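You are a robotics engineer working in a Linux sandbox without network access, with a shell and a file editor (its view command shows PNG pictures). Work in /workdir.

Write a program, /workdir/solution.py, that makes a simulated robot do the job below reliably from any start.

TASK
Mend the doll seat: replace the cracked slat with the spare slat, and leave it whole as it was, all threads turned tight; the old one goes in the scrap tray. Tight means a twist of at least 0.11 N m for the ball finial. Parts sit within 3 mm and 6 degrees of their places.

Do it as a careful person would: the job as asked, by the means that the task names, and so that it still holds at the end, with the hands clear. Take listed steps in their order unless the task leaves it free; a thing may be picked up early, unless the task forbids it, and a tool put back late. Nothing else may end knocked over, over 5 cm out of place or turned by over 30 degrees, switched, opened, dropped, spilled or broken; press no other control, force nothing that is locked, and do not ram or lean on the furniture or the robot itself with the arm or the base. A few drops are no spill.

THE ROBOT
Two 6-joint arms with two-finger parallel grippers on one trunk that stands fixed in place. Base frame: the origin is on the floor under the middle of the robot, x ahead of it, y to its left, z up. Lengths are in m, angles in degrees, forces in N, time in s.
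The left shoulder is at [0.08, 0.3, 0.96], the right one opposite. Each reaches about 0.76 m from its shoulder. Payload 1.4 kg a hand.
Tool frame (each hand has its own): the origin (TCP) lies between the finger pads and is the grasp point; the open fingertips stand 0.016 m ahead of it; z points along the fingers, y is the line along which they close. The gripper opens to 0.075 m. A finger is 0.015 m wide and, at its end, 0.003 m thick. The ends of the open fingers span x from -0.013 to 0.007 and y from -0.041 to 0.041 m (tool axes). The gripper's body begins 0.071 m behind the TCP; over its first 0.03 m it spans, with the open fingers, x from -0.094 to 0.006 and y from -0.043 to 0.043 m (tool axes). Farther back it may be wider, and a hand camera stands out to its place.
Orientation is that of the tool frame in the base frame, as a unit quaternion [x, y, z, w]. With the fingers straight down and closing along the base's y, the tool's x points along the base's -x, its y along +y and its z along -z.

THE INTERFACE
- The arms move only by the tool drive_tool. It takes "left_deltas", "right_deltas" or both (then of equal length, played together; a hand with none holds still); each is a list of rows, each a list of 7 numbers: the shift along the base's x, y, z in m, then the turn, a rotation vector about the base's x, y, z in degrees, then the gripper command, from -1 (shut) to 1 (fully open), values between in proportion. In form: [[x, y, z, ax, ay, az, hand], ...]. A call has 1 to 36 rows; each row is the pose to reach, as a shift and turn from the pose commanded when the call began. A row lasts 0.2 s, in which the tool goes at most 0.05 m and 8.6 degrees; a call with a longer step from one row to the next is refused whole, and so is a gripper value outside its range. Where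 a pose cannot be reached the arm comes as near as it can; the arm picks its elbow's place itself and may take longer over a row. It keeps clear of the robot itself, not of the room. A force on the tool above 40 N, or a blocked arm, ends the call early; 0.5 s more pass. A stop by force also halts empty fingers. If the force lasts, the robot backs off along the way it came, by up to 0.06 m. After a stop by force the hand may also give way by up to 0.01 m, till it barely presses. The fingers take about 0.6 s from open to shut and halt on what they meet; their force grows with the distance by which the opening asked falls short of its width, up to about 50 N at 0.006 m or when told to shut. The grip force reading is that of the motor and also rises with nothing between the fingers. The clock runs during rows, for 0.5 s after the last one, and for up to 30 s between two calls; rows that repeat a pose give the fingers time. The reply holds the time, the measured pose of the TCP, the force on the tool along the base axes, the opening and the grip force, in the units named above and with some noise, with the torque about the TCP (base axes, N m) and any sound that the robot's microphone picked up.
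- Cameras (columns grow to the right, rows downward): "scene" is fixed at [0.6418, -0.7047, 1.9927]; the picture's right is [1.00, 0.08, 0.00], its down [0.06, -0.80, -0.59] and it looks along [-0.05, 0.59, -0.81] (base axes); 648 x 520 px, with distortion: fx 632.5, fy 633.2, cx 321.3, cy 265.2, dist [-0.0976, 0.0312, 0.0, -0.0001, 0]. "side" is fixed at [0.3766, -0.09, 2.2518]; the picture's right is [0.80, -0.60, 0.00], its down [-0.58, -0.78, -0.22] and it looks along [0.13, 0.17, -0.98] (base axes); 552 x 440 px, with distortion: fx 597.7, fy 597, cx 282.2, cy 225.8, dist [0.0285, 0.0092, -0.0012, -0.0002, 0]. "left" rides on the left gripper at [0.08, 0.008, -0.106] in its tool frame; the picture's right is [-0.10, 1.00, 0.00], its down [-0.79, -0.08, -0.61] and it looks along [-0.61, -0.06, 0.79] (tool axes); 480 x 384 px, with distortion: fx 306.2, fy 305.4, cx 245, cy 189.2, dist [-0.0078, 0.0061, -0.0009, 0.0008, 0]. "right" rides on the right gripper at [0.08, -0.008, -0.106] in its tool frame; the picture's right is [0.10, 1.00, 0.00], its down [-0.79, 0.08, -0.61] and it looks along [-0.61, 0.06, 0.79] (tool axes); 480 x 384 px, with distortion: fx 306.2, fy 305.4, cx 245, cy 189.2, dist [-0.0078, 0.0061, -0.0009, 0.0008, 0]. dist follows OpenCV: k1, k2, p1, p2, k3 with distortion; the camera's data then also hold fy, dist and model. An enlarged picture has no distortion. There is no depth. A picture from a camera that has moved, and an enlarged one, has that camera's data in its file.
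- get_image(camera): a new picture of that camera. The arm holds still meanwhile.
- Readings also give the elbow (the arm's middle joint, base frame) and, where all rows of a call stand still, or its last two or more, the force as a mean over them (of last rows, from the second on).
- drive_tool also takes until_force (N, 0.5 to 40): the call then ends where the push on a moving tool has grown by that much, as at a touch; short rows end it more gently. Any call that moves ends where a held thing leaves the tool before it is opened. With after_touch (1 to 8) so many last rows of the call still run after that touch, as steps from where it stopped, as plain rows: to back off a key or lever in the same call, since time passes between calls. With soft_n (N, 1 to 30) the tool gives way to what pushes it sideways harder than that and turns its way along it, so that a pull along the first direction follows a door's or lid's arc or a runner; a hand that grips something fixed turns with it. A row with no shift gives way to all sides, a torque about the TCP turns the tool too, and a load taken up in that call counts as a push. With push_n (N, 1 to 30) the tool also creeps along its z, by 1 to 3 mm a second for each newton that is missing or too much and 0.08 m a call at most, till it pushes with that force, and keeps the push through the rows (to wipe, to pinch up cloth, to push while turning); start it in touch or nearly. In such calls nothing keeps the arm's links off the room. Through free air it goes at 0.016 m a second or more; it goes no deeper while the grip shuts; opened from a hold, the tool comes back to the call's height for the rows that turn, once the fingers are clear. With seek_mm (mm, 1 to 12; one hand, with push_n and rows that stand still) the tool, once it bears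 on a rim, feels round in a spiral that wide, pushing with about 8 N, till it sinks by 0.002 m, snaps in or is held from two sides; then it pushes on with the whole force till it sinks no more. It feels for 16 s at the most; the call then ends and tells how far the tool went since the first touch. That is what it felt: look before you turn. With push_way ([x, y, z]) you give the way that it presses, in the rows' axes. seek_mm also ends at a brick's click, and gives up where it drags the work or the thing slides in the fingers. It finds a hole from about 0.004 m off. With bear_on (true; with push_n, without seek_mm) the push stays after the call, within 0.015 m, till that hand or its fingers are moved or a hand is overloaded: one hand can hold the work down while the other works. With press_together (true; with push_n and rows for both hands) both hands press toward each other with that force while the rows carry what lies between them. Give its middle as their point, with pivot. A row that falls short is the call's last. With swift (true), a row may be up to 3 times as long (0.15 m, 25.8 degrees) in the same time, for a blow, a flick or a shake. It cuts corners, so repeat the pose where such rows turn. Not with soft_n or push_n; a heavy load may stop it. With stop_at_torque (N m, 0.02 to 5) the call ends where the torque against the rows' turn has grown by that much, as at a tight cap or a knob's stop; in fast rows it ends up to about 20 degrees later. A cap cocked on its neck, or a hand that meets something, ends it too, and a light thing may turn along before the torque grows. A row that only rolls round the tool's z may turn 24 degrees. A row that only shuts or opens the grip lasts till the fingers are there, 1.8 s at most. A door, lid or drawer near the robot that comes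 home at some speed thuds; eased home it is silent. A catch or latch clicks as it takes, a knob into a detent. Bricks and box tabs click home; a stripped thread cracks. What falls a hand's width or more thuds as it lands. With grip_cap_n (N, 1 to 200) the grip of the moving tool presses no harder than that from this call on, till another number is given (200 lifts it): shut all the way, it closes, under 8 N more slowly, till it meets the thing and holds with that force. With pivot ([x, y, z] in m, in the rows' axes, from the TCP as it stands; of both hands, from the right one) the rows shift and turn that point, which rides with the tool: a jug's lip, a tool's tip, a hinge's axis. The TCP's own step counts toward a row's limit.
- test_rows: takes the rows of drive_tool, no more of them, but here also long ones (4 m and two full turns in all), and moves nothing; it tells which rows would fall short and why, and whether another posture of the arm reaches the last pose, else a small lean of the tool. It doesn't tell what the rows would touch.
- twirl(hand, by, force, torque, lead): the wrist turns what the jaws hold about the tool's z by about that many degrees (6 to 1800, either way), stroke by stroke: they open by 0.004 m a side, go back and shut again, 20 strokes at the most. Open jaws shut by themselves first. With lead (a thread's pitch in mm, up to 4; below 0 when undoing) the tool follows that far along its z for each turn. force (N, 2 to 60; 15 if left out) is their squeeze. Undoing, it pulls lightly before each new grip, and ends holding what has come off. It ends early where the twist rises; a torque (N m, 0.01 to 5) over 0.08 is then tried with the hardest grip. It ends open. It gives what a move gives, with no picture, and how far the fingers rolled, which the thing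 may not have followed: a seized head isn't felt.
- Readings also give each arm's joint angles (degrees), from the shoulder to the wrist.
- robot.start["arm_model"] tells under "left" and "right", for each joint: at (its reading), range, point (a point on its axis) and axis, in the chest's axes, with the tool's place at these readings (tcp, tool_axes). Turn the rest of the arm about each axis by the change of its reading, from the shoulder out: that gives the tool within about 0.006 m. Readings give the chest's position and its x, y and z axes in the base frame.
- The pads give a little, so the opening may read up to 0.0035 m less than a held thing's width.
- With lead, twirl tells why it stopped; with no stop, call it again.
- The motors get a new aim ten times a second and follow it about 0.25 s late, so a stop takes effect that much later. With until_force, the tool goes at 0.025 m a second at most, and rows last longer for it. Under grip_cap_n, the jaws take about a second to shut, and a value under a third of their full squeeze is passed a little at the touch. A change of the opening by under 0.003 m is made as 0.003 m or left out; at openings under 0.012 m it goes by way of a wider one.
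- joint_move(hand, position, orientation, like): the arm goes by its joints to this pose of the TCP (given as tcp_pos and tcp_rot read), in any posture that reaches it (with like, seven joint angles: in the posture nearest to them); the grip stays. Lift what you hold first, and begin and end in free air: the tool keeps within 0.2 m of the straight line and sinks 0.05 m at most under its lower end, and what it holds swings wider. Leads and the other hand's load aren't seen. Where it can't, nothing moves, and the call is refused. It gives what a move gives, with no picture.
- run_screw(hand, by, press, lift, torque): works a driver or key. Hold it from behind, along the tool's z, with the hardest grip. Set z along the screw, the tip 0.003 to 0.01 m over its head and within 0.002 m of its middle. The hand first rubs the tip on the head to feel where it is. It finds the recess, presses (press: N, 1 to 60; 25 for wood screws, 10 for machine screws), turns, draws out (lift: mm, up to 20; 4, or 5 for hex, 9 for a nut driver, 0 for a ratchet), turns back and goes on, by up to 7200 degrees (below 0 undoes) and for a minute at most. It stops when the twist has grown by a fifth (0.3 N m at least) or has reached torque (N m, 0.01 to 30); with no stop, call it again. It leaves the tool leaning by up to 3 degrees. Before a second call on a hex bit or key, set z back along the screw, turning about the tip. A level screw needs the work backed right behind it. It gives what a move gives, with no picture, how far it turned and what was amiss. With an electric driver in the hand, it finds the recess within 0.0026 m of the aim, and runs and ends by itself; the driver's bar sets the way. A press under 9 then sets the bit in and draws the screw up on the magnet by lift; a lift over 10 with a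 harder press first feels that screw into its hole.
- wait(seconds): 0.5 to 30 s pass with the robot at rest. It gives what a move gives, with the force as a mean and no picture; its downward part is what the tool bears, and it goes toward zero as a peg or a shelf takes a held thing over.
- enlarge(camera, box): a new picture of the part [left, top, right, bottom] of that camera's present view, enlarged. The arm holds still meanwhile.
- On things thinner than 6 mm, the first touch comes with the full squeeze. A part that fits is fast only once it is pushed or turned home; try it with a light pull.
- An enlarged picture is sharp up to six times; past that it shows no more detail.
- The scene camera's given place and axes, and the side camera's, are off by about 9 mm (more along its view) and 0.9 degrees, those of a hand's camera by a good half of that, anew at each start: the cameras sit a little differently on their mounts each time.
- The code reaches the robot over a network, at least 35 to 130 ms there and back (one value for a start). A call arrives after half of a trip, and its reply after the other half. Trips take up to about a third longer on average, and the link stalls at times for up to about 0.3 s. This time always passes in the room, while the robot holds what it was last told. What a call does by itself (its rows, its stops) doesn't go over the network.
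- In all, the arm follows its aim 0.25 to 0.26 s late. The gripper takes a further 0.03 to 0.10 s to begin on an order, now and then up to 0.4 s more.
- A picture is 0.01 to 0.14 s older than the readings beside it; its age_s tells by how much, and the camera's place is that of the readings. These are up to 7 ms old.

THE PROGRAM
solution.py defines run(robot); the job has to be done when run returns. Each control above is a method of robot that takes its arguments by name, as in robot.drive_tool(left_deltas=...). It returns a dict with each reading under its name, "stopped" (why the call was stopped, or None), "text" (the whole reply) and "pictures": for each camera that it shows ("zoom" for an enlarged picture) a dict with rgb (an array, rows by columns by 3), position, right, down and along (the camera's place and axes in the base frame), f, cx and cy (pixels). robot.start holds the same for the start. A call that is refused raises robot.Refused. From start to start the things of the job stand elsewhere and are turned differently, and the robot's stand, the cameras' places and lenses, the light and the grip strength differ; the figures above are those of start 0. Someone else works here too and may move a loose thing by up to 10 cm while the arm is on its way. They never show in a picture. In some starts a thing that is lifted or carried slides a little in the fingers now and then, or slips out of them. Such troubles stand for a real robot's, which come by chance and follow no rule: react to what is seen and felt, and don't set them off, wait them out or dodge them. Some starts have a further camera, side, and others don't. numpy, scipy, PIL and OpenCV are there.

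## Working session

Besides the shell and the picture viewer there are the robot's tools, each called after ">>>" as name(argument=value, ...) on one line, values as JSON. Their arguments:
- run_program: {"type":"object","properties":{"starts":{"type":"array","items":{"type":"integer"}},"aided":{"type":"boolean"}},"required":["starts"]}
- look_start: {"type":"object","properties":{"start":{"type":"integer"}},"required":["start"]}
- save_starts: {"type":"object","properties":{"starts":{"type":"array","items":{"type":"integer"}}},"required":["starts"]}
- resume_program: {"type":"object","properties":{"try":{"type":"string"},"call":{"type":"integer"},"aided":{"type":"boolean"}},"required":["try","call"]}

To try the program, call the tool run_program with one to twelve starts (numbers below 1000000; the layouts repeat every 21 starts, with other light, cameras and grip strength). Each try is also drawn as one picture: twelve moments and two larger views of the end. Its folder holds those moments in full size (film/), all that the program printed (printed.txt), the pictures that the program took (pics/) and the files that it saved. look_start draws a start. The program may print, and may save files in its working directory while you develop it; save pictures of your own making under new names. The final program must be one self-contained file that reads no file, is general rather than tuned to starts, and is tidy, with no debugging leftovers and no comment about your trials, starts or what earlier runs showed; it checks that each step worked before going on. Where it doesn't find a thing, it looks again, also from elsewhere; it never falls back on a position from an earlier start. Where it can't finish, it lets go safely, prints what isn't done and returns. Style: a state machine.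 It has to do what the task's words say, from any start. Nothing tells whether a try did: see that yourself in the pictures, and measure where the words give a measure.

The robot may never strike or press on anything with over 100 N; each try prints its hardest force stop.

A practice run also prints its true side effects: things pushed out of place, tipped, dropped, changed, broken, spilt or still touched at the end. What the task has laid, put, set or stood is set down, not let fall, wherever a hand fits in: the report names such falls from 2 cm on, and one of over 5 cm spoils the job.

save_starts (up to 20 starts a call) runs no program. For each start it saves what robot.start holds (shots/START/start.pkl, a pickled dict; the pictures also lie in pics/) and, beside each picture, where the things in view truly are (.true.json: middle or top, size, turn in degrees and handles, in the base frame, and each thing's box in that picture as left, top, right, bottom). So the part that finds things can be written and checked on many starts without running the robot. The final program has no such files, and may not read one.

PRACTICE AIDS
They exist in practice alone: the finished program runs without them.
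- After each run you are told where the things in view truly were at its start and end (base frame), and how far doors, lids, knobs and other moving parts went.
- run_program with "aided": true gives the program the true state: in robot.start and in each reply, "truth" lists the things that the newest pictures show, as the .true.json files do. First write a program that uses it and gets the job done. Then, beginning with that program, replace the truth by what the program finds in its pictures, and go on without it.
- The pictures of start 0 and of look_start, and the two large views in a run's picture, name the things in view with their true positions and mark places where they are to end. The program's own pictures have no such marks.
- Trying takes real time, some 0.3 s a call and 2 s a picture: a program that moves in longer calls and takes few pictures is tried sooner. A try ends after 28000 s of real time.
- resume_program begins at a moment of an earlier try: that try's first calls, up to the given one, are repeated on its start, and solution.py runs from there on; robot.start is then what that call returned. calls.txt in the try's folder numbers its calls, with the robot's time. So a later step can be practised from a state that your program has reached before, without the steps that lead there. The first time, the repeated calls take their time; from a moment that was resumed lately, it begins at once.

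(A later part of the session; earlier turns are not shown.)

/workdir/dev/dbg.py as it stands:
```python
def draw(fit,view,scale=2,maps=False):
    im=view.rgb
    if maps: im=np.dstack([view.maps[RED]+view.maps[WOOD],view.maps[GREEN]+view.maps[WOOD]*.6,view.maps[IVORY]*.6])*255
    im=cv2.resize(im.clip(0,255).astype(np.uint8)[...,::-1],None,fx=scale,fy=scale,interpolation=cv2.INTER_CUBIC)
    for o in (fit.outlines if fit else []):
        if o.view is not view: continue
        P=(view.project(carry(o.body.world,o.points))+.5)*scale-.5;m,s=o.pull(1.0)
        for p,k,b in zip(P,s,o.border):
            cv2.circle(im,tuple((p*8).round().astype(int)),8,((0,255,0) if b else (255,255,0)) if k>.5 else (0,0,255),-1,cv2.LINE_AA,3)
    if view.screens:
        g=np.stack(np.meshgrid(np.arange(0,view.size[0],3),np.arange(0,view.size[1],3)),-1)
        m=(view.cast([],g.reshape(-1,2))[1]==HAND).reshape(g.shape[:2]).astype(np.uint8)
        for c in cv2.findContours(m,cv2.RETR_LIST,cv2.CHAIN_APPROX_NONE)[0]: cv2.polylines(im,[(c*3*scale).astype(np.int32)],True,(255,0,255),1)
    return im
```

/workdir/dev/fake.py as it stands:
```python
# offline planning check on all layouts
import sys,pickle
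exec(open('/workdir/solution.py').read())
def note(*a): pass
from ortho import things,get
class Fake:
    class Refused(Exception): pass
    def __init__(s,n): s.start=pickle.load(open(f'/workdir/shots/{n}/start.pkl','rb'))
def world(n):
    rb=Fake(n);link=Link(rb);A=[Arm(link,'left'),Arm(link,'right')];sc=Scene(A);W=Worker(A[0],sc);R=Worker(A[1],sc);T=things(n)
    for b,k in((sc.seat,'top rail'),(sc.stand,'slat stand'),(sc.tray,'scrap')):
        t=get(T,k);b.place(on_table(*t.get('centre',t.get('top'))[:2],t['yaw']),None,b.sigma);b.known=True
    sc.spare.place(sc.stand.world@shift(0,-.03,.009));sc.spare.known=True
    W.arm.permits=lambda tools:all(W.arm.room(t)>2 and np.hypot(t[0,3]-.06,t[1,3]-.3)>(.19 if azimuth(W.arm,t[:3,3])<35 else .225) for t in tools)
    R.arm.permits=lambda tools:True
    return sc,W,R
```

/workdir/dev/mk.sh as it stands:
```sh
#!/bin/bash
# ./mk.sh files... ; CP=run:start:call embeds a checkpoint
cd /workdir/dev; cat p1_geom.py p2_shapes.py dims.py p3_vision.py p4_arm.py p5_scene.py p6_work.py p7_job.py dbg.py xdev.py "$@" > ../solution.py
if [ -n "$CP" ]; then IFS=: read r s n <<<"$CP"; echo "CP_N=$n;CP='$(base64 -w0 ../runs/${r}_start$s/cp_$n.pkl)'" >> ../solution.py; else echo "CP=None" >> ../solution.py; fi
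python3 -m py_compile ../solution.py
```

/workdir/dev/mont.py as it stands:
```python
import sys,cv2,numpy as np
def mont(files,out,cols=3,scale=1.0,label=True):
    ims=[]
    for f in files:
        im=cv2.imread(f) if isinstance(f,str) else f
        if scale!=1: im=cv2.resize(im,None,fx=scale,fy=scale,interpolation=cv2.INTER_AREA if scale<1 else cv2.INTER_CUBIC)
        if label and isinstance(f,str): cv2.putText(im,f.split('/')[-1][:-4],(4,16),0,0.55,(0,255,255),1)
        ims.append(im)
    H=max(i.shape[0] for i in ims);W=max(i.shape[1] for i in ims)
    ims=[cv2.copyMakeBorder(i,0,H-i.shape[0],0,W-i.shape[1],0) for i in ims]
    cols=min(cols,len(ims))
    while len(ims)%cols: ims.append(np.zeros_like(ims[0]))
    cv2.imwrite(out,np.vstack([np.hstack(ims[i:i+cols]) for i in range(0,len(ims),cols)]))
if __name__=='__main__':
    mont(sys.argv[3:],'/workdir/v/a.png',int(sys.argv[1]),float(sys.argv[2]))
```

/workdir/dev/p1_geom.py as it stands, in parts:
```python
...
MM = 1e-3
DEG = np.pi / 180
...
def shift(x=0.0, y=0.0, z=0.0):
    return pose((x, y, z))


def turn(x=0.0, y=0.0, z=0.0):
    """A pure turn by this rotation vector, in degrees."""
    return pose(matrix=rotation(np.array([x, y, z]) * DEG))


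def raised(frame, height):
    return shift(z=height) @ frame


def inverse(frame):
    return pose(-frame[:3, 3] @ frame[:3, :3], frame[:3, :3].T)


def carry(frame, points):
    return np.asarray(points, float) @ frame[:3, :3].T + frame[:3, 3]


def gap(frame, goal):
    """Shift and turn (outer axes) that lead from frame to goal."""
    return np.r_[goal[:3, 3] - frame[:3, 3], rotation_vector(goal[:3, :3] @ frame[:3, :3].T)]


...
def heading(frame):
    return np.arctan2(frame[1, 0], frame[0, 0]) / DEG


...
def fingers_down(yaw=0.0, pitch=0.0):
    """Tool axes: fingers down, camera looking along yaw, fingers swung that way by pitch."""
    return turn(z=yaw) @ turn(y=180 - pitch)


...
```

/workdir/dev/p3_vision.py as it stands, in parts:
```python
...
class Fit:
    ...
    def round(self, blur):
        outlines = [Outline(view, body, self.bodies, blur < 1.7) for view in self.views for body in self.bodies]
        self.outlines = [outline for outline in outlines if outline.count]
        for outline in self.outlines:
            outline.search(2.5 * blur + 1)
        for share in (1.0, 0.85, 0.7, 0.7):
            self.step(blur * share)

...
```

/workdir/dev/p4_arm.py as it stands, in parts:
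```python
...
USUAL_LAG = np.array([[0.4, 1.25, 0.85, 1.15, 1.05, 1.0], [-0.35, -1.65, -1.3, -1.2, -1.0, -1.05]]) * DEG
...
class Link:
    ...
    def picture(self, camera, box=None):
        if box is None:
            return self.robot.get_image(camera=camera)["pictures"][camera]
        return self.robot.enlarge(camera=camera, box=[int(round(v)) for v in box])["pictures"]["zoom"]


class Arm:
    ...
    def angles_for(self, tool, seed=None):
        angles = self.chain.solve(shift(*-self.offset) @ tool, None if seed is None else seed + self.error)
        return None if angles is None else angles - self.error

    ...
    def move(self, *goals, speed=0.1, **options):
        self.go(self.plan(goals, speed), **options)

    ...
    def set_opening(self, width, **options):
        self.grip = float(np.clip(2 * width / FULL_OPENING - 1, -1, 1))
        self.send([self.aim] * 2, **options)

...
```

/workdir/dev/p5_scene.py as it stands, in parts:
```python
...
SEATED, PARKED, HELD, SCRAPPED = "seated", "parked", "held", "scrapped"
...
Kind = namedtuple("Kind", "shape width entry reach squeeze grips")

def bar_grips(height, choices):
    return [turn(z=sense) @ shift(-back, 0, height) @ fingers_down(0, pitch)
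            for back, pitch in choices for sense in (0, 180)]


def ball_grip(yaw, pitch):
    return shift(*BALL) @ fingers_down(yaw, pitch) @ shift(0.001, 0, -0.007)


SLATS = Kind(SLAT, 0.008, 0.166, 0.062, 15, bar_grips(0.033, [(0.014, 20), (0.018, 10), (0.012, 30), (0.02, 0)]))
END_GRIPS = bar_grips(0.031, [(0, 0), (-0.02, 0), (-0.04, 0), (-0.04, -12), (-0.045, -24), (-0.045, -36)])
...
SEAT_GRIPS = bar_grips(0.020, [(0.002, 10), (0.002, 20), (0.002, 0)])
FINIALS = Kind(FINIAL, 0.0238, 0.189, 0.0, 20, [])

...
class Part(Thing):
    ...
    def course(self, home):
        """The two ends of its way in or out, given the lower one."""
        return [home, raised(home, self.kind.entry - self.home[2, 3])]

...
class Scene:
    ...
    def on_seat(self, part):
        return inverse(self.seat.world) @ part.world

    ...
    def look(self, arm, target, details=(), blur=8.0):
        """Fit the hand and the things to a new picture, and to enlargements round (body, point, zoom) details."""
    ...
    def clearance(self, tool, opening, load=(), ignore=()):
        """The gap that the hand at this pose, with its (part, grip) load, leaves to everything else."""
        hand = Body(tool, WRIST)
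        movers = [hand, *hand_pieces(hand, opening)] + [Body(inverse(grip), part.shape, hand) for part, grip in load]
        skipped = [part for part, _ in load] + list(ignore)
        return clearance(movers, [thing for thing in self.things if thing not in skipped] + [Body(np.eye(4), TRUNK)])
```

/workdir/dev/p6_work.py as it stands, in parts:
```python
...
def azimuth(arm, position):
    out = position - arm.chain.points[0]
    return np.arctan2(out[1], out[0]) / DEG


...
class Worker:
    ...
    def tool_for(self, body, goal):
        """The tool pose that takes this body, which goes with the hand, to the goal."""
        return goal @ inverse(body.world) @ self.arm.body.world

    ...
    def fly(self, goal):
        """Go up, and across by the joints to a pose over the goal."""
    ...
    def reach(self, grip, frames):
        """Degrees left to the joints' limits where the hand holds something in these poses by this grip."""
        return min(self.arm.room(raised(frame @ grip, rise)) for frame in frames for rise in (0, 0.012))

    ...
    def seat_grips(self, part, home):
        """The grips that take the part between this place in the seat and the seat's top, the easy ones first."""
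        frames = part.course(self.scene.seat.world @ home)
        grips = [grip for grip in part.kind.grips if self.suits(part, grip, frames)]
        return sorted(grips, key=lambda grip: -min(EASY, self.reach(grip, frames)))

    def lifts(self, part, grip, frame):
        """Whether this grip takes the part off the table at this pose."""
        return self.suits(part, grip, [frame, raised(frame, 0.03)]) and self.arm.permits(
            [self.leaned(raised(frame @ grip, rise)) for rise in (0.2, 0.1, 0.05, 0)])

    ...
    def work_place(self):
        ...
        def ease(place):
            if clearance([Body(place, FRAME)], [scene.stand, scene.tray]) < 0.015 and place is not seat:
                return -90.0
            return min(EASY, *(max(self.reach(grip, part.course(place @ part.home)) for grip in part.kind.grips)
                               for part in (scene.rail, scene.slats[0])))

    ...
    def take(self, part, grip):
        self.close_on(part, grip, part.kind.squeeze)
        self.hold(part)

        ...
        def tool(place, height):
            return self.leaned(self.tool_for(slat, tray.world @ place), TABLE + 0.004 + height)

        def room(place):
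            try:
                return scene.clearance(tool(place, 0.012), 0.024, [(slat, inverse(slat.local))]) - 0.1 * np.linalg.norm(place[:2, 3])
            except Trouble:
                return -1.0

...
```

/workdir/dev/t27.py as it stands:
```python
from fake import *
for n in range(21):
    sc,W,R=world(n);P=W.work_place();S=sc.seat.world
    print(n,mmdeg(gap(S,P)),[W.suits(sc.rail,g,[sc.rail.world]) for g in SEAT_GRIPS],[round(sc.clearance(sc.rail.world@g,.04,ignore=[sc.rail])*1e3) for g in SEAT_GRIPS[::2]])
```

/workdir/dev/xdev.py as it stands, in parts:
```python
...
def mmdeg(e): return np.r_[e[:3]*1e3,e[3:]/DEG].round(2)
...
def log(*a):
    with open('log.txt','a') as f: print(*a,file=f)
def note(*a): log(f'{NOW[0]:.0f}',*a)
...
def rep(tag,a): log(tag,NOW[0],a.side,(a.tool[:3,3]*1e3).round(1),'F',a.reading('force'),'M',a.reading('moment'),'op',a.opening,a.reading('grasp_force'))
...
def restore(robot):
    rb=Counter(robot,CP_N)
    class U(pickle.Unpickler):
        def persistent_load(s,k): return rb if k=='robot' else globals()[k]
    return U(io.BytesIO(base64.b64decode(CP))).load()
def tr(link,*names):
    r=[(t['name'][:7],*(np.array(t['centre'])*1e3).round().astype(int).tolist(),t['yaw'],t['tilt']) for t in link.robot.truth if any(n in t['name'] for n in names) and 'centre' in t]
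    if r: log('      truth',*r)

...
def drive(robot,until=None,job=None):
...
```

View /workdir/runs/025_start8/film.png

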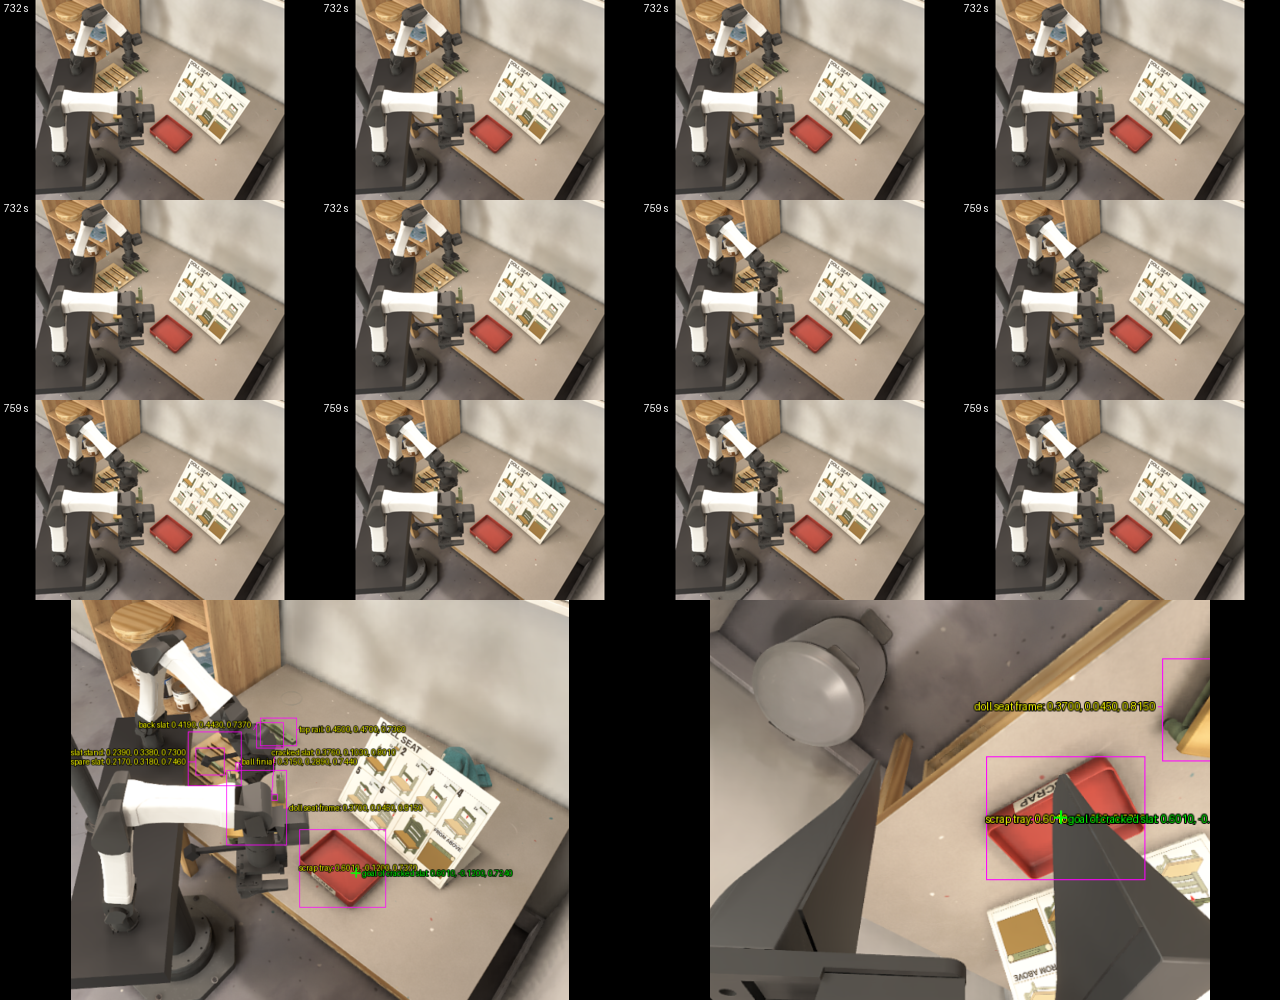

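```bash
cd /workdir/dev; cat >> xdev.py <<'E'
def resume(robot):
    j=restore(robot)
    if not hasattr(j.scene,'work_place'): j.scene.work_place=j.seat_place;j.left.arm.lag=USUAL_LAG.copy()
    return j
def observer(j,P,dist=.30):
    R=j.right;best=None;out=azimuth(R.arm,P)
    for ang in(0,15,30):
      for up in(10,25):
        cam=shift(*P)@turn(z=out+ang)@turn(y=90+up)@turn(z=-90)@shift(z=-dist);T=cam@inverse(R.arm.mount)
        for roll in(0,180,90,-90):
            T=cam@turn(z=roll)@inverse(R.arm.mount);r=min(R.arm.room(T),15)+ang*.01
            if T[2,3]>.8 and(best is None or r>best[0]): best=r,T,ang,up,roll
    log('observer',best[0],best[2:]);R.arm.set_opening(.075);R.fly(best[1]);R.arm.move(best[1])
def watch(j,name,P,zoom=2):
    a=j.right.arm;L=carry(inverse(a.tool@a.mount),P);uv=L[:2]/L[2]*306+[245,189];h=np.array([240,192])/zoom;uv=np.clip(uv,h,[480,384]-h)
    cv2.imwrite(name+'.png',j.link.picture('right',[*(uv-h),*(uv+h)])['rgb'][...,::-1])
E
cat > e29.py <<'E'
def run(robot):
    j=resume(robot);W=j.left;arm=W.arm;sc=j.scene;p=j.cracked
    P=carry(sc.seat.world,[0,0,.13]);observer(j,P)
    W.take(p,W.seat_grips(p,p.home)[0]);rep('closed',arm);watch(j,'w0',P,1.3)
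    for k in range(1,6):
        try:
            h=sc.on_seat(p)[2,3];arm.move(W.tool_for(p,sc.seat.world@raised(p.home,h+.01-p.home[2,3])),speed=.03)
        except Trouble as e: log(e)
        W.look(blur=12.);rep('up',arm);note('out',mmdeg(gap(p.home,sc.on_seat(p))));watch(j,f'w{k}',P,1.3);j.link.picture('right');tr(j.link,'crack','frame')
E
CP=022:8:390 ./mk.sh e29.py
```

```text
(no output)
```

>>> resume_program(try="022_start8", call=390, aided=true)

```text
start 8: the program ran to its end; ended at 782 s after 51 calls; force stops 0; side effects: dc cracked is still touched; picture: runs/026_start8/film.png
truly, at the start (base frame, m): doll seat frame middle [0.371, 0.044, 0.815], turned -8.0 degrees; spare slat middle [0.217, 0.318, 0.746], turned -47.0 degrees; back slat middle [0.379, 0.103, 0.835], turned -8.0 degrees; back slat middle [0.379, 0.103, 0.869], turned -8.0 degrees; top rail middle [0.379, 0.103, 0.903], turned -8.0 degrees; ball finial middle [0.308, 0.113, 0.916], turned -8.0 degrees; ball finial middle [0.451, 0.092, 0.916], turned -8.0 degrees; cracked slat middle [0.379, 0.103, 0.801], turned -8.0 degrees; scrap top [0.601, -0.12, 0.724], turned -50.0 degrees; slat stand middle [0.239, 0.339, 0.73], turned -47.0 degrees; scrap tray middle [0.601, -0.12, 0.737], turned -50.0 degrees
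truly, at the end (base frame, m): doll seat frame middle [0.37, 0.045, 0.815], turned -5.0 degrees; spare slat middle [0.217, 0.318, 0.746], turned -47.0 degrees; back slat middle [0.386, 0.417, 0.737], turned -49.0 degrees; back slat middle [0.419, 0.443, 0.737], turned -49.0 degrees; top rail middle [0.45, 0.47, 0.736], turned -49.0 degrees; ball finial middle [0.363, 0.331, 0.744], turned 74.0 degrees; ball finial middle [0.315, 0.289, 0.744], turned 76.0 degrees; cracked slat middle [0.375, 0.104, 0.851], turned -5.0 degrees; scrap top [0.601, -0.12, 0.724], turned -50.0 degrees; scrap tray middle [0.601, -0.12, 0.737], turned -50.0 degrees; slat stand middle [0.239, 0.338, 0.73], turned -47.0 degrees
```

```bash
cd /workdir/runs/026_start8; cut -c1-220 log.txt | head -60;  python3 ../../dev/mont.py 3 1 w?.png
```

```text
observer 15.3 (30, 10, 180)
      look#398 [-1.2 -1.1  0.7 -1.9  0.3 -1.6] seat [381. 107.] -4 seat:111/111 tray:129/135 lowest:22/22
      look#400 [-1.3 -1.1  0.8 -1.8  0.4 -1.6] seat [380. 108.] -4 seat:143/166 tray:68/84
752 align [-3.19 -0.14 -4.87 -0.41  0.12  0.16]
      look#402 [-1.3 -1.1  0.8 -1.8  0.5 -1.6] seat [380. 108.] -4 seat:127/150 tray:60/73
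754 align [ 0.5  -1.8   1.78 -0.1  -0.16 -0.49]
      look#404 [-1.2 -1.1  0.9 -1.6  0.1 -1.7] seat [381. 107.] -4 seat:134/137 tray:49/60
756 align [ 1.29 -0.09 -1.03  0.12 -0.38 -0.21]
      look#411 [-1.1 -1.   0.9 -1.5  0.1 -1.9] seat [382. 107.] -4 seat:133/138 tray:46/59
762 align [-0.07  0.45 -1.55 -0.05 -0.17  0.23]
      look#418 [-1.1 -1.   0.9 -1.5 -0.1 -1.9] seat [382. 107.] -4 seat:138/140 tray:47/57
769 align [ 0.37  0.17 -0.21 -0.01 -0.32 -0.09]
      look#420 [-1.1 -1.   0.9 -1.6 -0.1 -1.9] seat [381. 107.] -4 seat:147/154 tray:56/67
closed 771.6 left [367.1 108.7 817. ] F [-0.4, -0.1, 0.7] M [-0.07, -0.03, 0.0] op 0.0077 9.6
      look#423 [-1.  -1.2  0.8 -1.7 -0.  -2. ] seat [381. 107.] -4 seat:129/145 tray:55/66
up 773.5 left [367.1 109.2 826.3] F [-0.5, 0.2, -5.0] M [-0.06, -0.1, 0.0] op 0.0077 9.2
774 out [ 0.57 -0.23  9.34 -0.08 -0.25 -0.22]
      truth ('doll se', 370, 46, 815, -6.0, 0) ('cracked', 376, 104, 811, -6.0, 0)
      look#427 [-1.  -1.3  0.8 -1.8  0.1 -2. ] seat [380. 108.] -4 seat:135/149 tray:67/78
up 775.6 left [366.5 109.2 835.3] F [0.6, -0.4, -5.5] M [-0.03, -0.11, -0.11] op 0.0077 9.9
776 out [ 0.45 -0.28 18.54 -0.04 -0.81 -0.2 ]
      truth ('doll se', 370, 45, 815, -6.0, 0) ('cracked', 375, 104, 821, -5.0, 0)
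      look#431 [-1.2 -1.3  0.8 -1.7  0.2 -1.8] seat [380. 107.] -4 seat:137/154 tray:91/99
up 777.7 left [366.2 109.4 847.2] F [-1.3, 0.4, -4.9] M [-0.02, -0.1, -0.07] op 0.0077 9.8
778 out [ 0.55 -0.15 30.44 -0.21 -0.21  0.07]
      truth ('doll se', 370, 45, 815, -6.0, 0) ('cracked', 376, 104, 832, -5.0, 1)
      look#435 [-1.4 -1.3  0.8 -1.7 -0.1 -1.6] seat [380. 107.] -4 seat:129/153 tray:101/112
up 779.5 left [366.  109.6 856.3] F [-0.9, -0.4, -6.0] M [0.04, -0.15, -0.11] op 0.0077 9.5
780 out [ 0.48 -0.04 39.49 -0.54  0.17  0.29]
      truth ('doll se', 370, 45, 815, -5.0, 0) ('cracked', 375, 104, 841, -5.0, 1)
      look#439 [-1.4 -1.3  0.8 -1.7 -0.  -1.6] seat [380. 107.] -4 seat:134/156 tray:101/115
up 781.6 left [366.1 109.7 866.2] F [0.2, -0.2, -5.3] M [-0.19, -0.05, 0.03] op 0.0077 9.9
782 out [ 0.37  0.39 49.32  0.2   0.32 -0.14]
      truth ('doll se', 370, 45, 815, -5.0, 0) ('cracked', 375, 104, 851, -5.0, 1)
```

View /workdir/v/a.png

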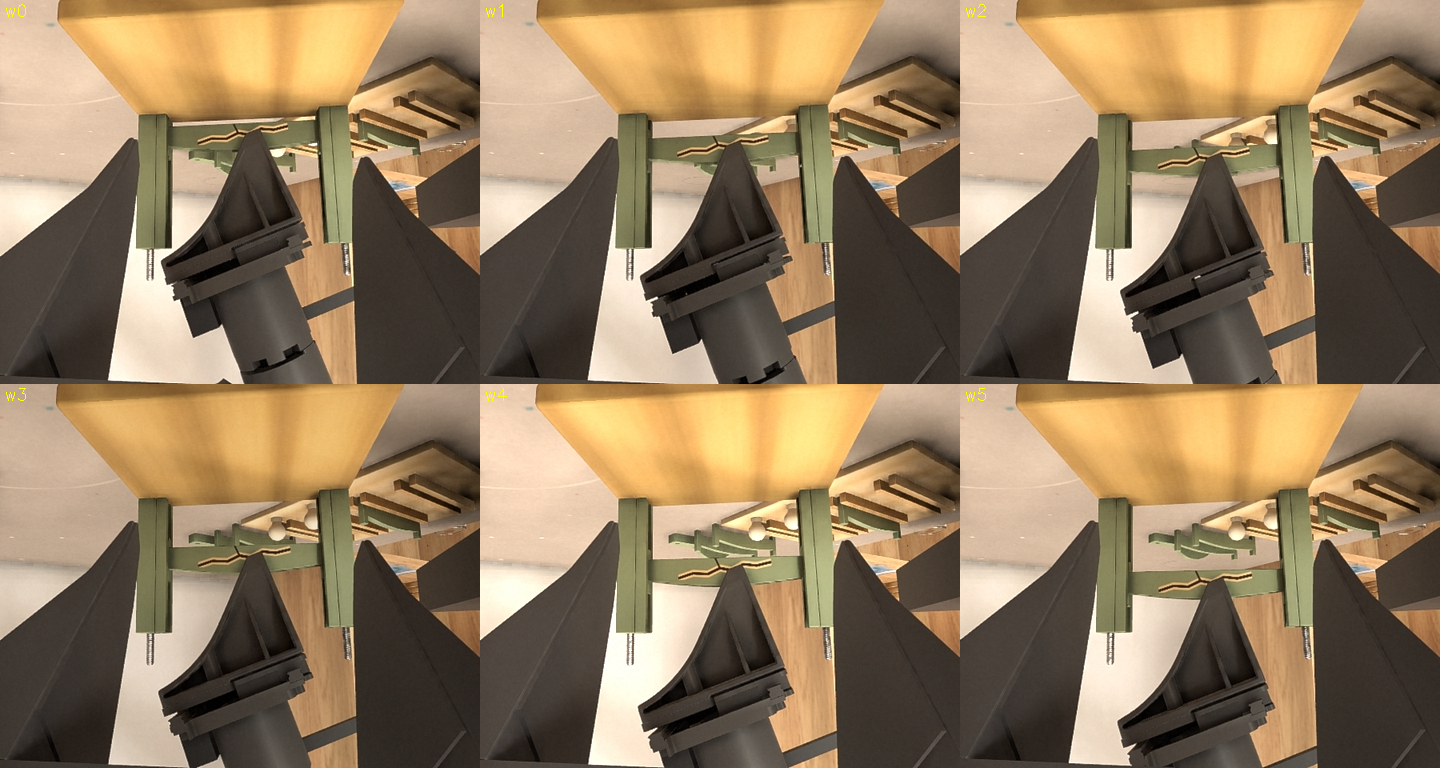

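```bash
cd /workdir/dev; cat > t28.py <<'E'
from fake import *
sc,W,R=world(8);p=sc.slats[0]
for q in sc.parts:
    if q is not p: q.status=PARKED;q.known=False
for z in(.033,.030,.027):
  for pitch in(0,10,15,20,25,30):
    print(z,pitch,[round(min(sc.clearance(p.world@bar_grips(z,[(b,pitch)])[0],op,ignore=[p]) for op in(.008,.026))*1e3,1) for b in np.arange(0,.033,.004)])
E
python3 t28.py
```

```text
0.033 0 [np.float64(-20.0), np.float64(-20.0), np.float64(-16.5), np.float64(-12.5), np.float64(-8.5), np.float64(-7.2), np.float64(-7.2), np.float64(-7.2), np.float64(-4.9)]
0.033 10 [np.float64(-9.6), np.float64(-7.2), np.float64(-5.9), np.float64(-4.3), np.float64(-2.6), np.float64(-0.9), np.float64(0.7), np.float64(2.1), np.float64(4.7)]
0.033 15 [np.float64(-3.1), np.float64(-0.7), np.float64(1.8), np.float64(3.7), np.float64(5.3), np.float64(6.6), np.float64(6.1), np.float64(2.2), np.float64(-1.6)]
0.033 20 [np.float64(0.1), np.float64(1.4), np.float64(2.8), np.float64(4.2), np.float64(5.5), np.float64(3.2), np.float64(-0.6), np.float64(-4.3), np.float64(-8.1)]
0.033 25 [np.float64(-2.9), np.float64(-1.2), np.float64(0.5), np.float64(2.2), np.float64(-0.0), np.float64(-3.6), np.float64(-7.3), np.float64(-10.9), np.float64(-10.8)]
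0.033 30 [np.float64(-4.9), np.float64(-2.9), np.float64(-1.2), np.float64(-3.6), np.float64(-7.0), np.float64(-10.5), np.float64(-12.8), np.float64(-15.1), np.float64(-18.5)]
0.03 0 [np.float64(-23.0), np.float64(-20.5), np.float64(-16.5), np.float64(-12.5), np.float64(-8.5), np.float64(-8.0), np.float64(-8.0), np.float64(-7.9), np.float64(-4.9)]
0.03 10 [np.float64(-9.6), np.float64(-7.2), np.float64(-7.2), np.float64(-7.0), np.float64(-5.3), np.float64(-3.7), np.float64(-1.6), np.float64(2.1), np.float64(4.2)]
0.03 15 [np.float64(-4.6), np.float64(-2.6), np.float64(-0.7), np.float64(1.3), np.float64(2.6), np.float64(5.3), np.float64(5.3), np.float64(1.4), np.float64(-2.4)]
0.03 20 [np.float64(-2.8), np.float64(-1.4), np.float64(-0.0), np.float64(1.3), np.float64(2.7), np.float64(2.2), np.float64(-1.6), np.float64(-5.3), np.float64(-9.1)]
0.03 25 [np.float64(-5.6), np.float64(-3.9), np.float64(-2.2), np.float64(-0.5), np.float64(-1.3), np.float64(-4.9), np.float64(-8.5), np.float64(-12.1), np.float64(-12.3)]
0.03 30 [np.float64(-7.5), np.float64(-4.6), np.float64(-2.3), np.float64(-5.1), np.float64(-8.5), np.float64(-12.0), np.float64(-15.4), np.float64(-13.9), np.float64(-16.1)]
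0.027 0 [np.float64(-20.0), np.float64(-20.0), np.float64(-16.5), np.float64(-12.5), np.float64(-11.0), np.float64(-11.0), np.float64(-11.0), np.float64(-7.9), np.float64(-4.9)]
0.027 10 [np.float64(-10.0), np.float64(-7.2), np.float64(-7.2), np.float64(-7.2), np.float64(-7.2), np.float64(-5.1), np.float64(-1.1), np.float64(2.1), np.float64(3.7)]
0.027 15 [np.float64(-7.2), np.float64(-5.2), np.float64(-3.3), np.float64(-1.3), np.float64(0.7), np.float64(2.6), np.float64(4.3), np.float64(0.7), np.float64(-3.2)]
0.027 20 [np.float64(-5.6), np.float64(-4.2), np.float64(-2.8), np.float64(-1.5), np.float64(-0.1), np.float64(1.2), np.float64(-2.6), np.float64(-6.4), np.float64(-10.1)]
0.027 25 [np.float64(-8.3), np.float64(-6.6), np.float64(-4.9), np.float64(-3.3), np.float64(-2.5), np.float64(-6.2), np.float64(-9.8), np.float64(-13.4), np.float64(-15.0)]
0.027 30 [np.float64(-6.6), np.float64(-3.1), np.float64(-3.1), np.float64(-6.6), np.float64(-10.0), np.float64(-13.5), np.float64(-17.0), np.float64(-16.0), np.float64(-17.6)]
```

```bash
cd /workdir/dev; python3 - <<'E'
s=open('p5_scene.py').read()
a=s.index("def bar_grips");b=s.index("def ball_grip")
s=s[:a]+'''def bar_grips(*choices):
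    """Grips from either end, each given by mm back from the middle, mm up from the foot, and pitch."""
    return [turn(z=sense) @ shift(-back * MM, 0, up * MM) @ fingers_down(0, pitch)
            for back, up, pitch in choices for sense in (0, 180)]


'''+s[b:]
a=s.index("SLATS = Kind");b=s.index("FINIALS = Kind")
s=s[:a]+'''SLATS = Kind(SLAT, 0.008, 0.166, 0.062, 30, bar_grips((22, 29, 15), (16, 31, 20), (12, 29, 30), (20, 29, 0)))
END_GRIPS = bar_grips((0, 29, 0), (-20, 29, 0), (-40, 29, 0), (-40, 29, -12), (-45, 29, -24), (-45, 29, -36))
RAILS = Kind(RAIL, 0.022, 0.189, 0.072, 30, bar_grips((12, 20, 10), (15, 20, 20), (15, 20, 30)))
SEAT_GRIPS = bar_grips((2, 20, 10), (2, 20, 20), (2, 20, 0))
'''+s[b:]
open('p5_scene.py','w').write(s)
s=open('p6_work.py').read()
s=s.replace("part.course(place @ part.home)) for grip in part.kind.grips)","part.course(place @ part.home)) for grip in part.kind.grips[:4])")
open('p6_work.py','w').write(s)
E
cat > e26.py <<'E'
def run(robot): drive(robot,None,resume(robot) if CP else None)
E
./mk.sh e26.py; python3 t27.py | cut -c1-50 | grep -v "0. 0. 0. 0. 0. 0."; CP=022:8:390 ./mk.sh e26.py
```

```text
17 [-34.14  17.27   0.     0.     0.    18.  ] [Tr
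20 [-17.15  18.46   0.     0.     0.    10.  ] [Tr
```

>>> resume_program(try="022_start8", call=390, aided=true)

```text
start 8: the program ran to its end; ended at 828 s after 61 calls; force stops 0; side effects: none; picture: runs/027_start8/film.png
truly, at the start (base frame, m): doll seat frame middle [0.371, 0.044, 0.815], turned -8.0 degrees; spare slat middle [0.217, 0.318, 0.746], turned -47.0 degrees; back slat middle [0.379, 0.103, 0.835], turned -8.0 degrees; back slat middle [0.379, 0.103, 0.869], turned -8.0 degrees; top rail middle [0.379, 0.103, 0.903], turned -8.0 degrees; ball finial middle [0.308, 0.113, 0.916], turned -8.0 degrees; ball finial middle [0.451, 0.092, 0.916], turned -8.0 degrees; cracked slat middle [0.379, 0.103, 0.801], turned -8.0 degrees; scrap top [0.601, -0.12, 0.724], turned -50.0 degrees; slat stand middle [0.239, 0.339, 0.73], turned -47.0 degrees; scrap tray middle [0.601, -0.12, 0.737], turned -50.0 degrees
truly, at the end (base frame, m): doll seat frame middle [0.37, 0.046, 0.815], turned -6.0 degrees; spare slat middle [0.217, 0.318, 0.746], turned -47.0 degrees; back slat middle [0.386, 0.417, 0.737], turned -49.0 degrees; back slat middle [0.419, 0.443, 0.737], turned -49.0 degrees; top rail middle [0.45, 0.47, 0.736], turned -49.0 degrees; ball finial middle [0.363, 0.331, 0.744], turned 74.0 degrees; ball finial middle [0.315, 0.289, 0.744], turned 76.0 degrees; cracked slat middle [0.605, -0.133, 0.741], turned 121.0 degrees; scrap top [0.598, -0.122, 0.724], turned -49.0 degrees; slat stand middle [0.239, 0.338, 0.73], turned -47.0 degrees; scrap tray middle [0.598, -0.122, 0.737], turned -49.0 degrees
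EXC Trouble('the spare slat is out of reach')
```

```bash
cd /workdir/runs/027_start8; cut -c1-200 log.txt | head -90
```

```text
## cp 390 remove lowest slat t=732.1
      look#394 [-1.1 -1.2  0.7 -2.   0.3 -1.4] seat [381. 107.] -4 seat:113/116 tray:132/137 lowest:25/25
      look#396 [-1.  -1.1  0.8 -1.9  0.5 -1.6] seat [380. 107.] -4 seat:147/163 tray:64/75
743 align [-1.08  0.65 -4.84 -0.37 -0.12  0.16]
      look#398 [-1.  -1.1  0.9 -1.5  0.3 -1.6] seat [381. 106.] -5 seat:168/174 tray:42/50
745 align [ 0.85  0.04 -0.51 -0.04 -0.6  -0.  ]
      look#400 [-1.1 -1.   0.9 -1.5  0.2 -1.6] seat [381. 106.] -4 seat:185/199 tray:40/49
      look#402 [-1.2 -1.4  0.8 -1.7  0.2 -1.4] seat [380. 108.] -4 seat:131/149 tray:85/99
751 out [ 0.9  -0.63 38.02 -0.46 -0.98 -0.27]
      truth ('doll se', 370, 46, 815, -6.0, 0) ('spare s', 217, 318, 746, -47.0, 0) ('back sl', 386, 417, 737, -49.0, 0) ('back sl', 419, 443, 737, -49.0, 0) ('cracked', 376, 104, 841, -6.0, 0) ('slat
      look#404 [-1.2 -1.4  0.8 -1.7  0.1 -1.4] seat [380. 107.] -4 seat:143/153 tray:110/116 lowest:8/9
754 out [ 0.74 -0.04 78.21 -0.54  0.53  0.54]
      truth ('doll se', 370, 46, 815, -6.0, 0) ('spare s', 217, 318, 746, -47.0, 0) ('back sl', 386, 417, 737, -49.0, 0) ('back sl', 419, 443, 737, -49.0, 0) ('cracked', 375, 105, 880, -5.0, 1) ('slat
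      look#406 [-1.2 -1.4  0.8 -1.7  0.2 -1.5] seat [381. 107.] -4 seat:127/132 tray:127/130 lowest:23/23
756 out [ -0.88   1.62 109.94   0.65   0.06  -0.14]
      truth ('doll se', 370, 46, 815, -6.0, 0) ('spare s', 217, 318, 746, -47.0, 0) ('back sl', 386, 417, 737, -49.0, 0) ('back sl', 419, 443, 737, -49.0, 0) ('cracked', 374, 106, 912, -6.0, 1) ('slat
## cp 406 hand_over lowest slat t=756.4
      look#411 [-1.5 -1.6  0.8 -1.7  0.2 -1.7] seat [381. 107.] -4 tray:19/19 lowest:176/179
      look#415 [ 1.7  0.9  0.7 -1.1 -0.5 -0.9] seat [381. 107.] -4 seat:10/10 lowest:31/31 toprai:6/6
      look#417 [ 1.8  0.6  1.  -2.1 -0.5 -0.8] seat [381. 107.] -4 lowest:43/45 toprai:1/1
      look#419 [ 2.9 -0.5  2.5 -0.  -0.2 -3.2] seat [381. 107.] -4 lowest:47/59 toprai:0/1
777 align [ 4.56  1.61  2.9   2.01  0.2  -0.88]
      look#421 [ 2.  -0.4  2.6  0.8 -1.4 -4. ] seat [381. 107.] -4 lowest:44/47
778 align [ 1.93  1.01  0.4   0.65 -0.3  -0.08]
      look#423 [ 2.  -0.3  2.7  0.7 -1.6 -4.3] seat [381. 107.] -4 lowest:29/31
      look#431 [ 2.  -0.3  2.7  0.7 -1.6 -4.3] seat [381. 107.] -4 lowest:199/224
## cp 431 scrap lowest slat t=791.1
791 tray place [  0.     0.     0.     0.     0.   171.11] 0.013208369159736288
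      look#434 [-0.7  1.3  2.2 -3.2 -0.2 -2.2] seat [381. 106.] -4 seat:95/112 stand:12/13 tray:56/66 lowest:69/70 topsla:3/4 spares:0/2
      look#436 [-0.5  0.9  1.7 -2.7  0.3 -1.8] seat [381. 103.] -4 seat:16/21 tray:206/227 lowest:50/71 topsla:0/2 toprai:11/16
      look#439 [-0.4  1.   1.8 -2.5  0.3 -1.9] seat [384. 104.] -4 seat:21/27 tray:274/327 lowest:126/240 topsla:0/2 toprai:10/15
811 sink 10.2
813 sink 5.1
814 sink 0.5
      look#445 [-0.5  0.5  2.5 -1.8  0.2 -1.9] seat [386. 104.] -4 seat:2/3 tray:185/194 lowest:38/73 topsla:2/10 toprai:13/13
      truth ('cracked', 605, -133, 742, 121.0, 170)
      look#448 [-0.5  0.1  2.5 -2.   0.  -2. ] seat [382. 106.] -5 seat:69/80 stand:12/13 tray:204/219 toprai:3/5 firstf:5/5 spares:3/3
## cp 451 fetch spare slat t=827.7
EXC Traceback (most recent call last):
  File "solution.py", line 1863, in drive
    checkpoint(j,tag);st[0](*st[1:])
                      ~~~~~^^^^^^^^^
  File "solution.py", line 1740, in fetch
    self.left.take(part, self.left.grip_for(part))
                         ~~~~~~~~~~~~~~~~~~^^^^^^
  File "solution.py", line 1288, in grip_for
    raise Trouble(f"the {part.name} is out of reach")
<run_path>.Trouble: the spare slat is out of reach
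```

```bash
cd /workdir/runs/027_start8; cat > /workdir/dev/fm.py <<'E'
# fm.py run cols frames...  (first 480 px of each frame unless suffixed +)
import sys,cv2,glob;sys.path.insert(0,'/workdir/dev')
from mont import mont
ims=[]
for n in sys.argv[3:]:
    im=cv2.imread(f'/workdir/runs/{sys.argv[1]}/f{int(n.strip("+")):04d}.jpg')
    for k in range(im.shape[1]//480 if n.endswith('+') else 1):
        i=im[:,480*k:480*k+480].copy();cv2.putText(i,n,(4,16),0,.55,(0,255,255),1);ims.append(i)
mont(ims,'/workdir/v/a.png',int(sys.argv[2]))
E
python3 /workdir/dev/fm.py 027_start8 3 415 419 423 431 436 448
```

```text
(no output)
```

View /workdir/v/a.png

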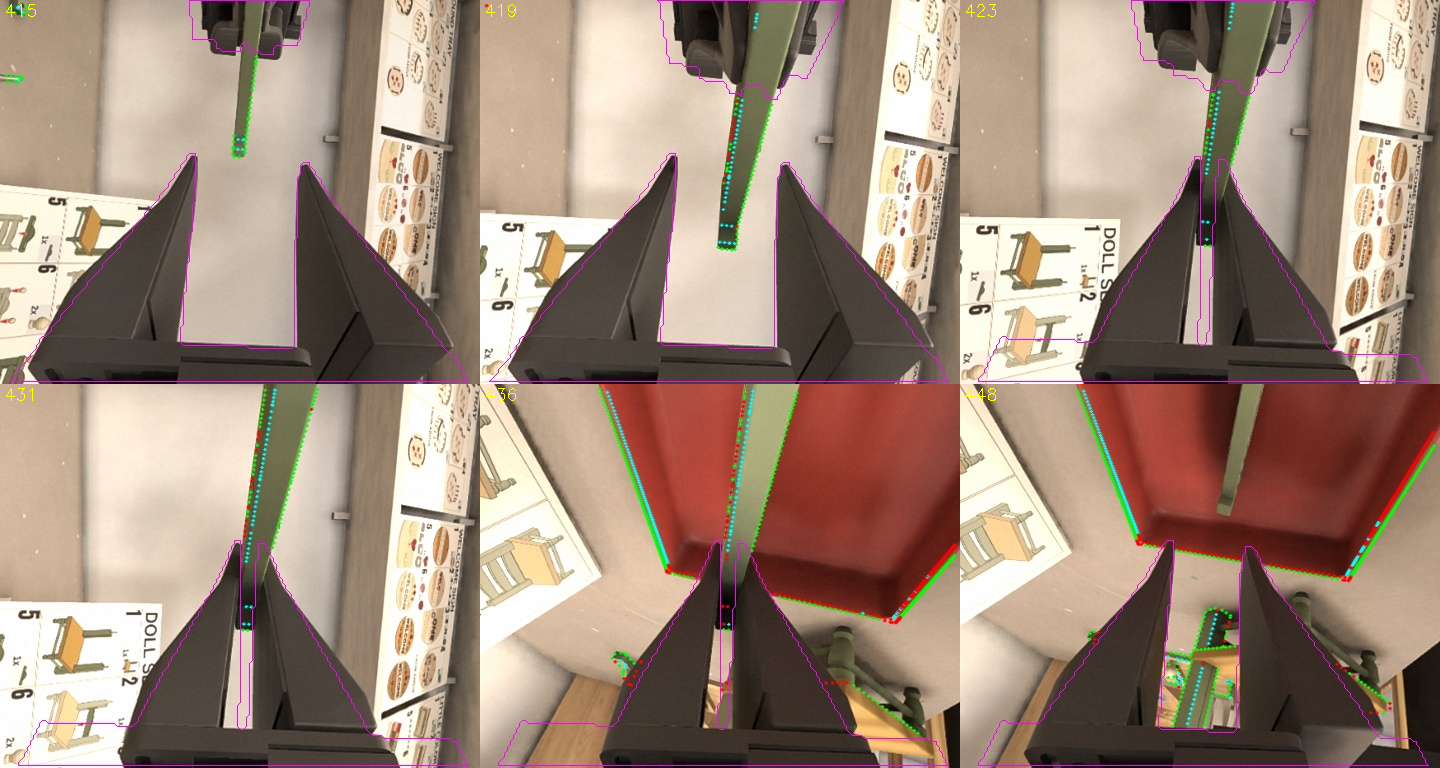

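```bash
cd /workdir/dev; cat > e30.py <<'E'
def run(robot):
    j=resume(robot);W=j.left;arm=W.arm;sc=j.scene;p=sc.spare
    log(mmdeg(gap(sc.stand.world,p.world)),p.world[:3,3],heading(p.world),heading(sc.stand.world),arm.error/DEG,arm.offset)
    call=j.link.call
    def spy(name,**k):
        r=call(name,**k)
        if name=='test_rows': log('     ',r['text'][:400].replace('\n',' | '))
        return r
    j.link.call=spy
    for k,g in enumerate(END_GRIPS):
        T=p.world@g
        log(k,T[:3,3]*1e3,round(W.reach(g,[p.world,raised(p.world,.03)])),round(sc.clearance(T,.026,ignore=[p])*1e3,1),None if arm.angles_for(T) is None else (arm.angles_for(T)/DEG).round())
        log('  ',W.lifts(p,g,p.world))
E
CP=027:8:451 ./mk.sh e30.py
```

```text
(no output)
```

>>> resume_program(try="027_start8", call=451, aided=true)

```text
start 8: the program ran to its end; ended at 828 s after 0 calls; force stops 0; side effects: none; picture: runs/028_start8/film.png
truly, at the start (base frame, m): doll seat frame middle [0.371, 0.044, 0.815], turned -8.0 degrees; spare slat middle [0.217, 0.318, 0.746], turned -47.0 degrees; back slat middle [0.379, 0.103, 0.835], turned -8.0 degrees; back slat middle [0.379, 0.103, 0.869], turned -8.0 degrees; top rail middle [0.379, 0.103, 0.903], turned -8.0 degrees; ball finial middle [0.308, 0.113, 0.916], turned -8.0 degrees; ball finial middle [0.451, 0.092, 0.916], turned -8.0 degrees; cracked slat middle [0.379, 0.103, 0.801], turned -8.0 degrees; scrap top [0.601, -0.12, 0.724], turned -50.0 degrees; slat stand middle [0.239, 0.339, 0.73], turned -47.0 degrees; scrap tray middle [0.601, -0.12, 0.737], turned -50.0 degrees
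truly, at the end (base frame, m): doll seat frame middle [0.37, 0.046, 0.815], turned -6.0 degrees; spare slat middle [0.217, 0.318, 0.746], turned -47.0 degrees; back slat middle [0.386, 0.417, 0.737], turned -49.0 degrees; back slat middle [0.419, 0.443, 0.737], turned -49.0 degrees; top rail middle [0.45, 0.47, 0.736], turned -49.0 degrees; ball finial middle [0.363, 0.331, 0.744], turned 74.0 degrees; ball finial middle [0.315, 0.289, 0.744], turned 76.0 degrees; cracked slat middle [0.613, -0.13, 0.741], turned 124.0 degrees; scrap top [0.601, -0.12, 0.724], turned -50.0 degrees; slat stand middle [0.239, 0.338, 0.73], turned -47.0 degrees; scrap tray middle [0.601, -0.12, 0.737], turned -50.0 degrees
```

```bash
cd /workdir/runs/028_start8; cut -c1-420 log.txt | head -90
```

```text
[-22.14 -20.24   8.76   0.06   0.14   0.73] [0.22 0.32 0.73] -45.824988761706614 -46.558857084448945 [-1.47 -1.55  0.77 -1.72  0.19 -1.74] [-0.01 -0.01 -0.  ]
0 [215.58 317.98 757.86] 22 -18.0 [  4.  12. 153.  18.  90. -41.]
   False
1 [215.58 317.98 757.86] 4 -22.5 [-21.   2. 164.  16.  90. 114.]
   False
2 [229.51 303.64 757.8 ] 26 -4.1 [  8.  14. 149.  19.  90. -37.]
   False
3 [201.64 332.33 757.92] 9 -28.0 [-28.   1. 166.  16.  90. 106.]
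   False
4 [243.45 289.29 757.73] 30 0.4 [ 11.  17. 145.  20.  90. -34.]
   False
5 [187.7  346.67 757.98] 9 -28.2 [-37.  -0. 166.  16.  90.  98.]
   False
6 [243.45 289.29 757.73] 39 -0.4 [ 16.  26. 136.  31.  96. -29.]
   False
7 [187.7  346.67 757.98] 8 -39.7 [-51.   6. 167.  11.  78.  83.]
   False
8 [246.94 285.71 757.72] 37 -0.4 [ 19.  37. 125.  42. 101. -24.]
   False
9 [184.22 350.26 758.  ] 12 -37.9 [-66.  18. 163.  11.  68.  67.]
   False
10 [246.94 285.71 757.72] 27 0.0 [ 22.  48. 114.  54. 105. -19.]
   False
11 [184.22 350.26 758.  ] 18 -39.8 [-74.  31. 156.  16.  60.  55.]
   False
```

```bash
cd /workdir/dev; python3 - <<'E'
s=open('p5_scene.py').read()
a=s.index("SLATS = Kind");b=s.index("RAILS = Kind")
s=s[:a]+'''SLATS = Kind(SLAT, 0.008, 0.166, 0.062, 30,
             bar_grips((22, 29, 15), (16, 31, 20), (22, 32.5, 15), (16, 33, 20), (12, 33, 30), (20, 32, 0)))
END_GRIPS = bar_grips((0, 32, 0), (-20, 32, 0), (-40, 32, 0), (-40, 33, -12), (-45, 33, -24), (-45, 33, -36))
'''+s[b:]
open('p5_scene.py','w').write(s)
E
sed -i 's/^def tr(link,\*names):/def tr(link,*names):\n    names=[n for n in names if n!="slat"]+["k slat","e slat","d slat"]*("slat" in names)/' xdev.py
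CP=027:8:451 ./mk.sh e26.py
```

```text
(no output)
```

>>> resume_program(try="027_start8", call=451, aided=true)

```text
start 8: the program ran to its end; ended at 1012 s after 194 calls; force stops 0; side effects: dc slat0 is still touched; picture: runs/029_start8/film.png
truly, at the start (base frame, m): doll seat frame middle [0.371, 0.044, 0.815], turned -8.0 degrees; spare slat middle [0.217, 0.318, 0.746], turned -47.0 degrees; back slat middle [0.379, 0.103, 0.835], turned -8.0 degrees; back slat middle [0.379, 0.103, 0.869], turned -8.0 degrees; top rail middle [0.379, 0.103, 0.903], turned -8.0 degrees; ball finial middle [0.308, 0.113, 0.916], turned -8.0 degrees; ball finial middle [0.451, 0.092, 0.916], turned -8.0 degrees; cracked slat middle [0.379, 0.103, 0.801], turned -8.0 degrees; scrap top [0.601, -0.12, 0.724], turned -50.0 degrees; slat stand middle [0.239, 0.339, 0.73], turned -47.0 degrees; scrap tray middle [0.601, -0.12, 0.737], turned -50.0 degrees
truly, at the end (base frame, m): doll seat frame middle [0.369, 0.044, 0.815], turned -6.0 degrees; spare slat middle [0.374, 0.102, 0.826], turned -6.0 degrees; back slat middle [0.386, 0.417, 0.737], turned -49.0 degrees; back slat middle [0.419, 0.443, 0.737], turned -49.0 degrees; top rail middle [0.45, 0.47, 0.736], turned -49.0 degrees; ball finial middle [0.364, 0.331, 0.744], turned 74.0 degrees; ball finial middle [0.316, 0.289, 0.744], turned 76.0 degrees; cracked slat middle [0.613, -0.13, 0.741], turned 124.0 degrees; scrap top [0.601, -0.12, 0.724], turned -50.0 degrees; slat stand middle [0.239, 0.339, 0.73], turned -47.0 degrees; scrap tray middle [0.601, -0.12, 0.737], turned -50.0 degrees
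EXC Trouble('the spare slat sticks on its way down')
```

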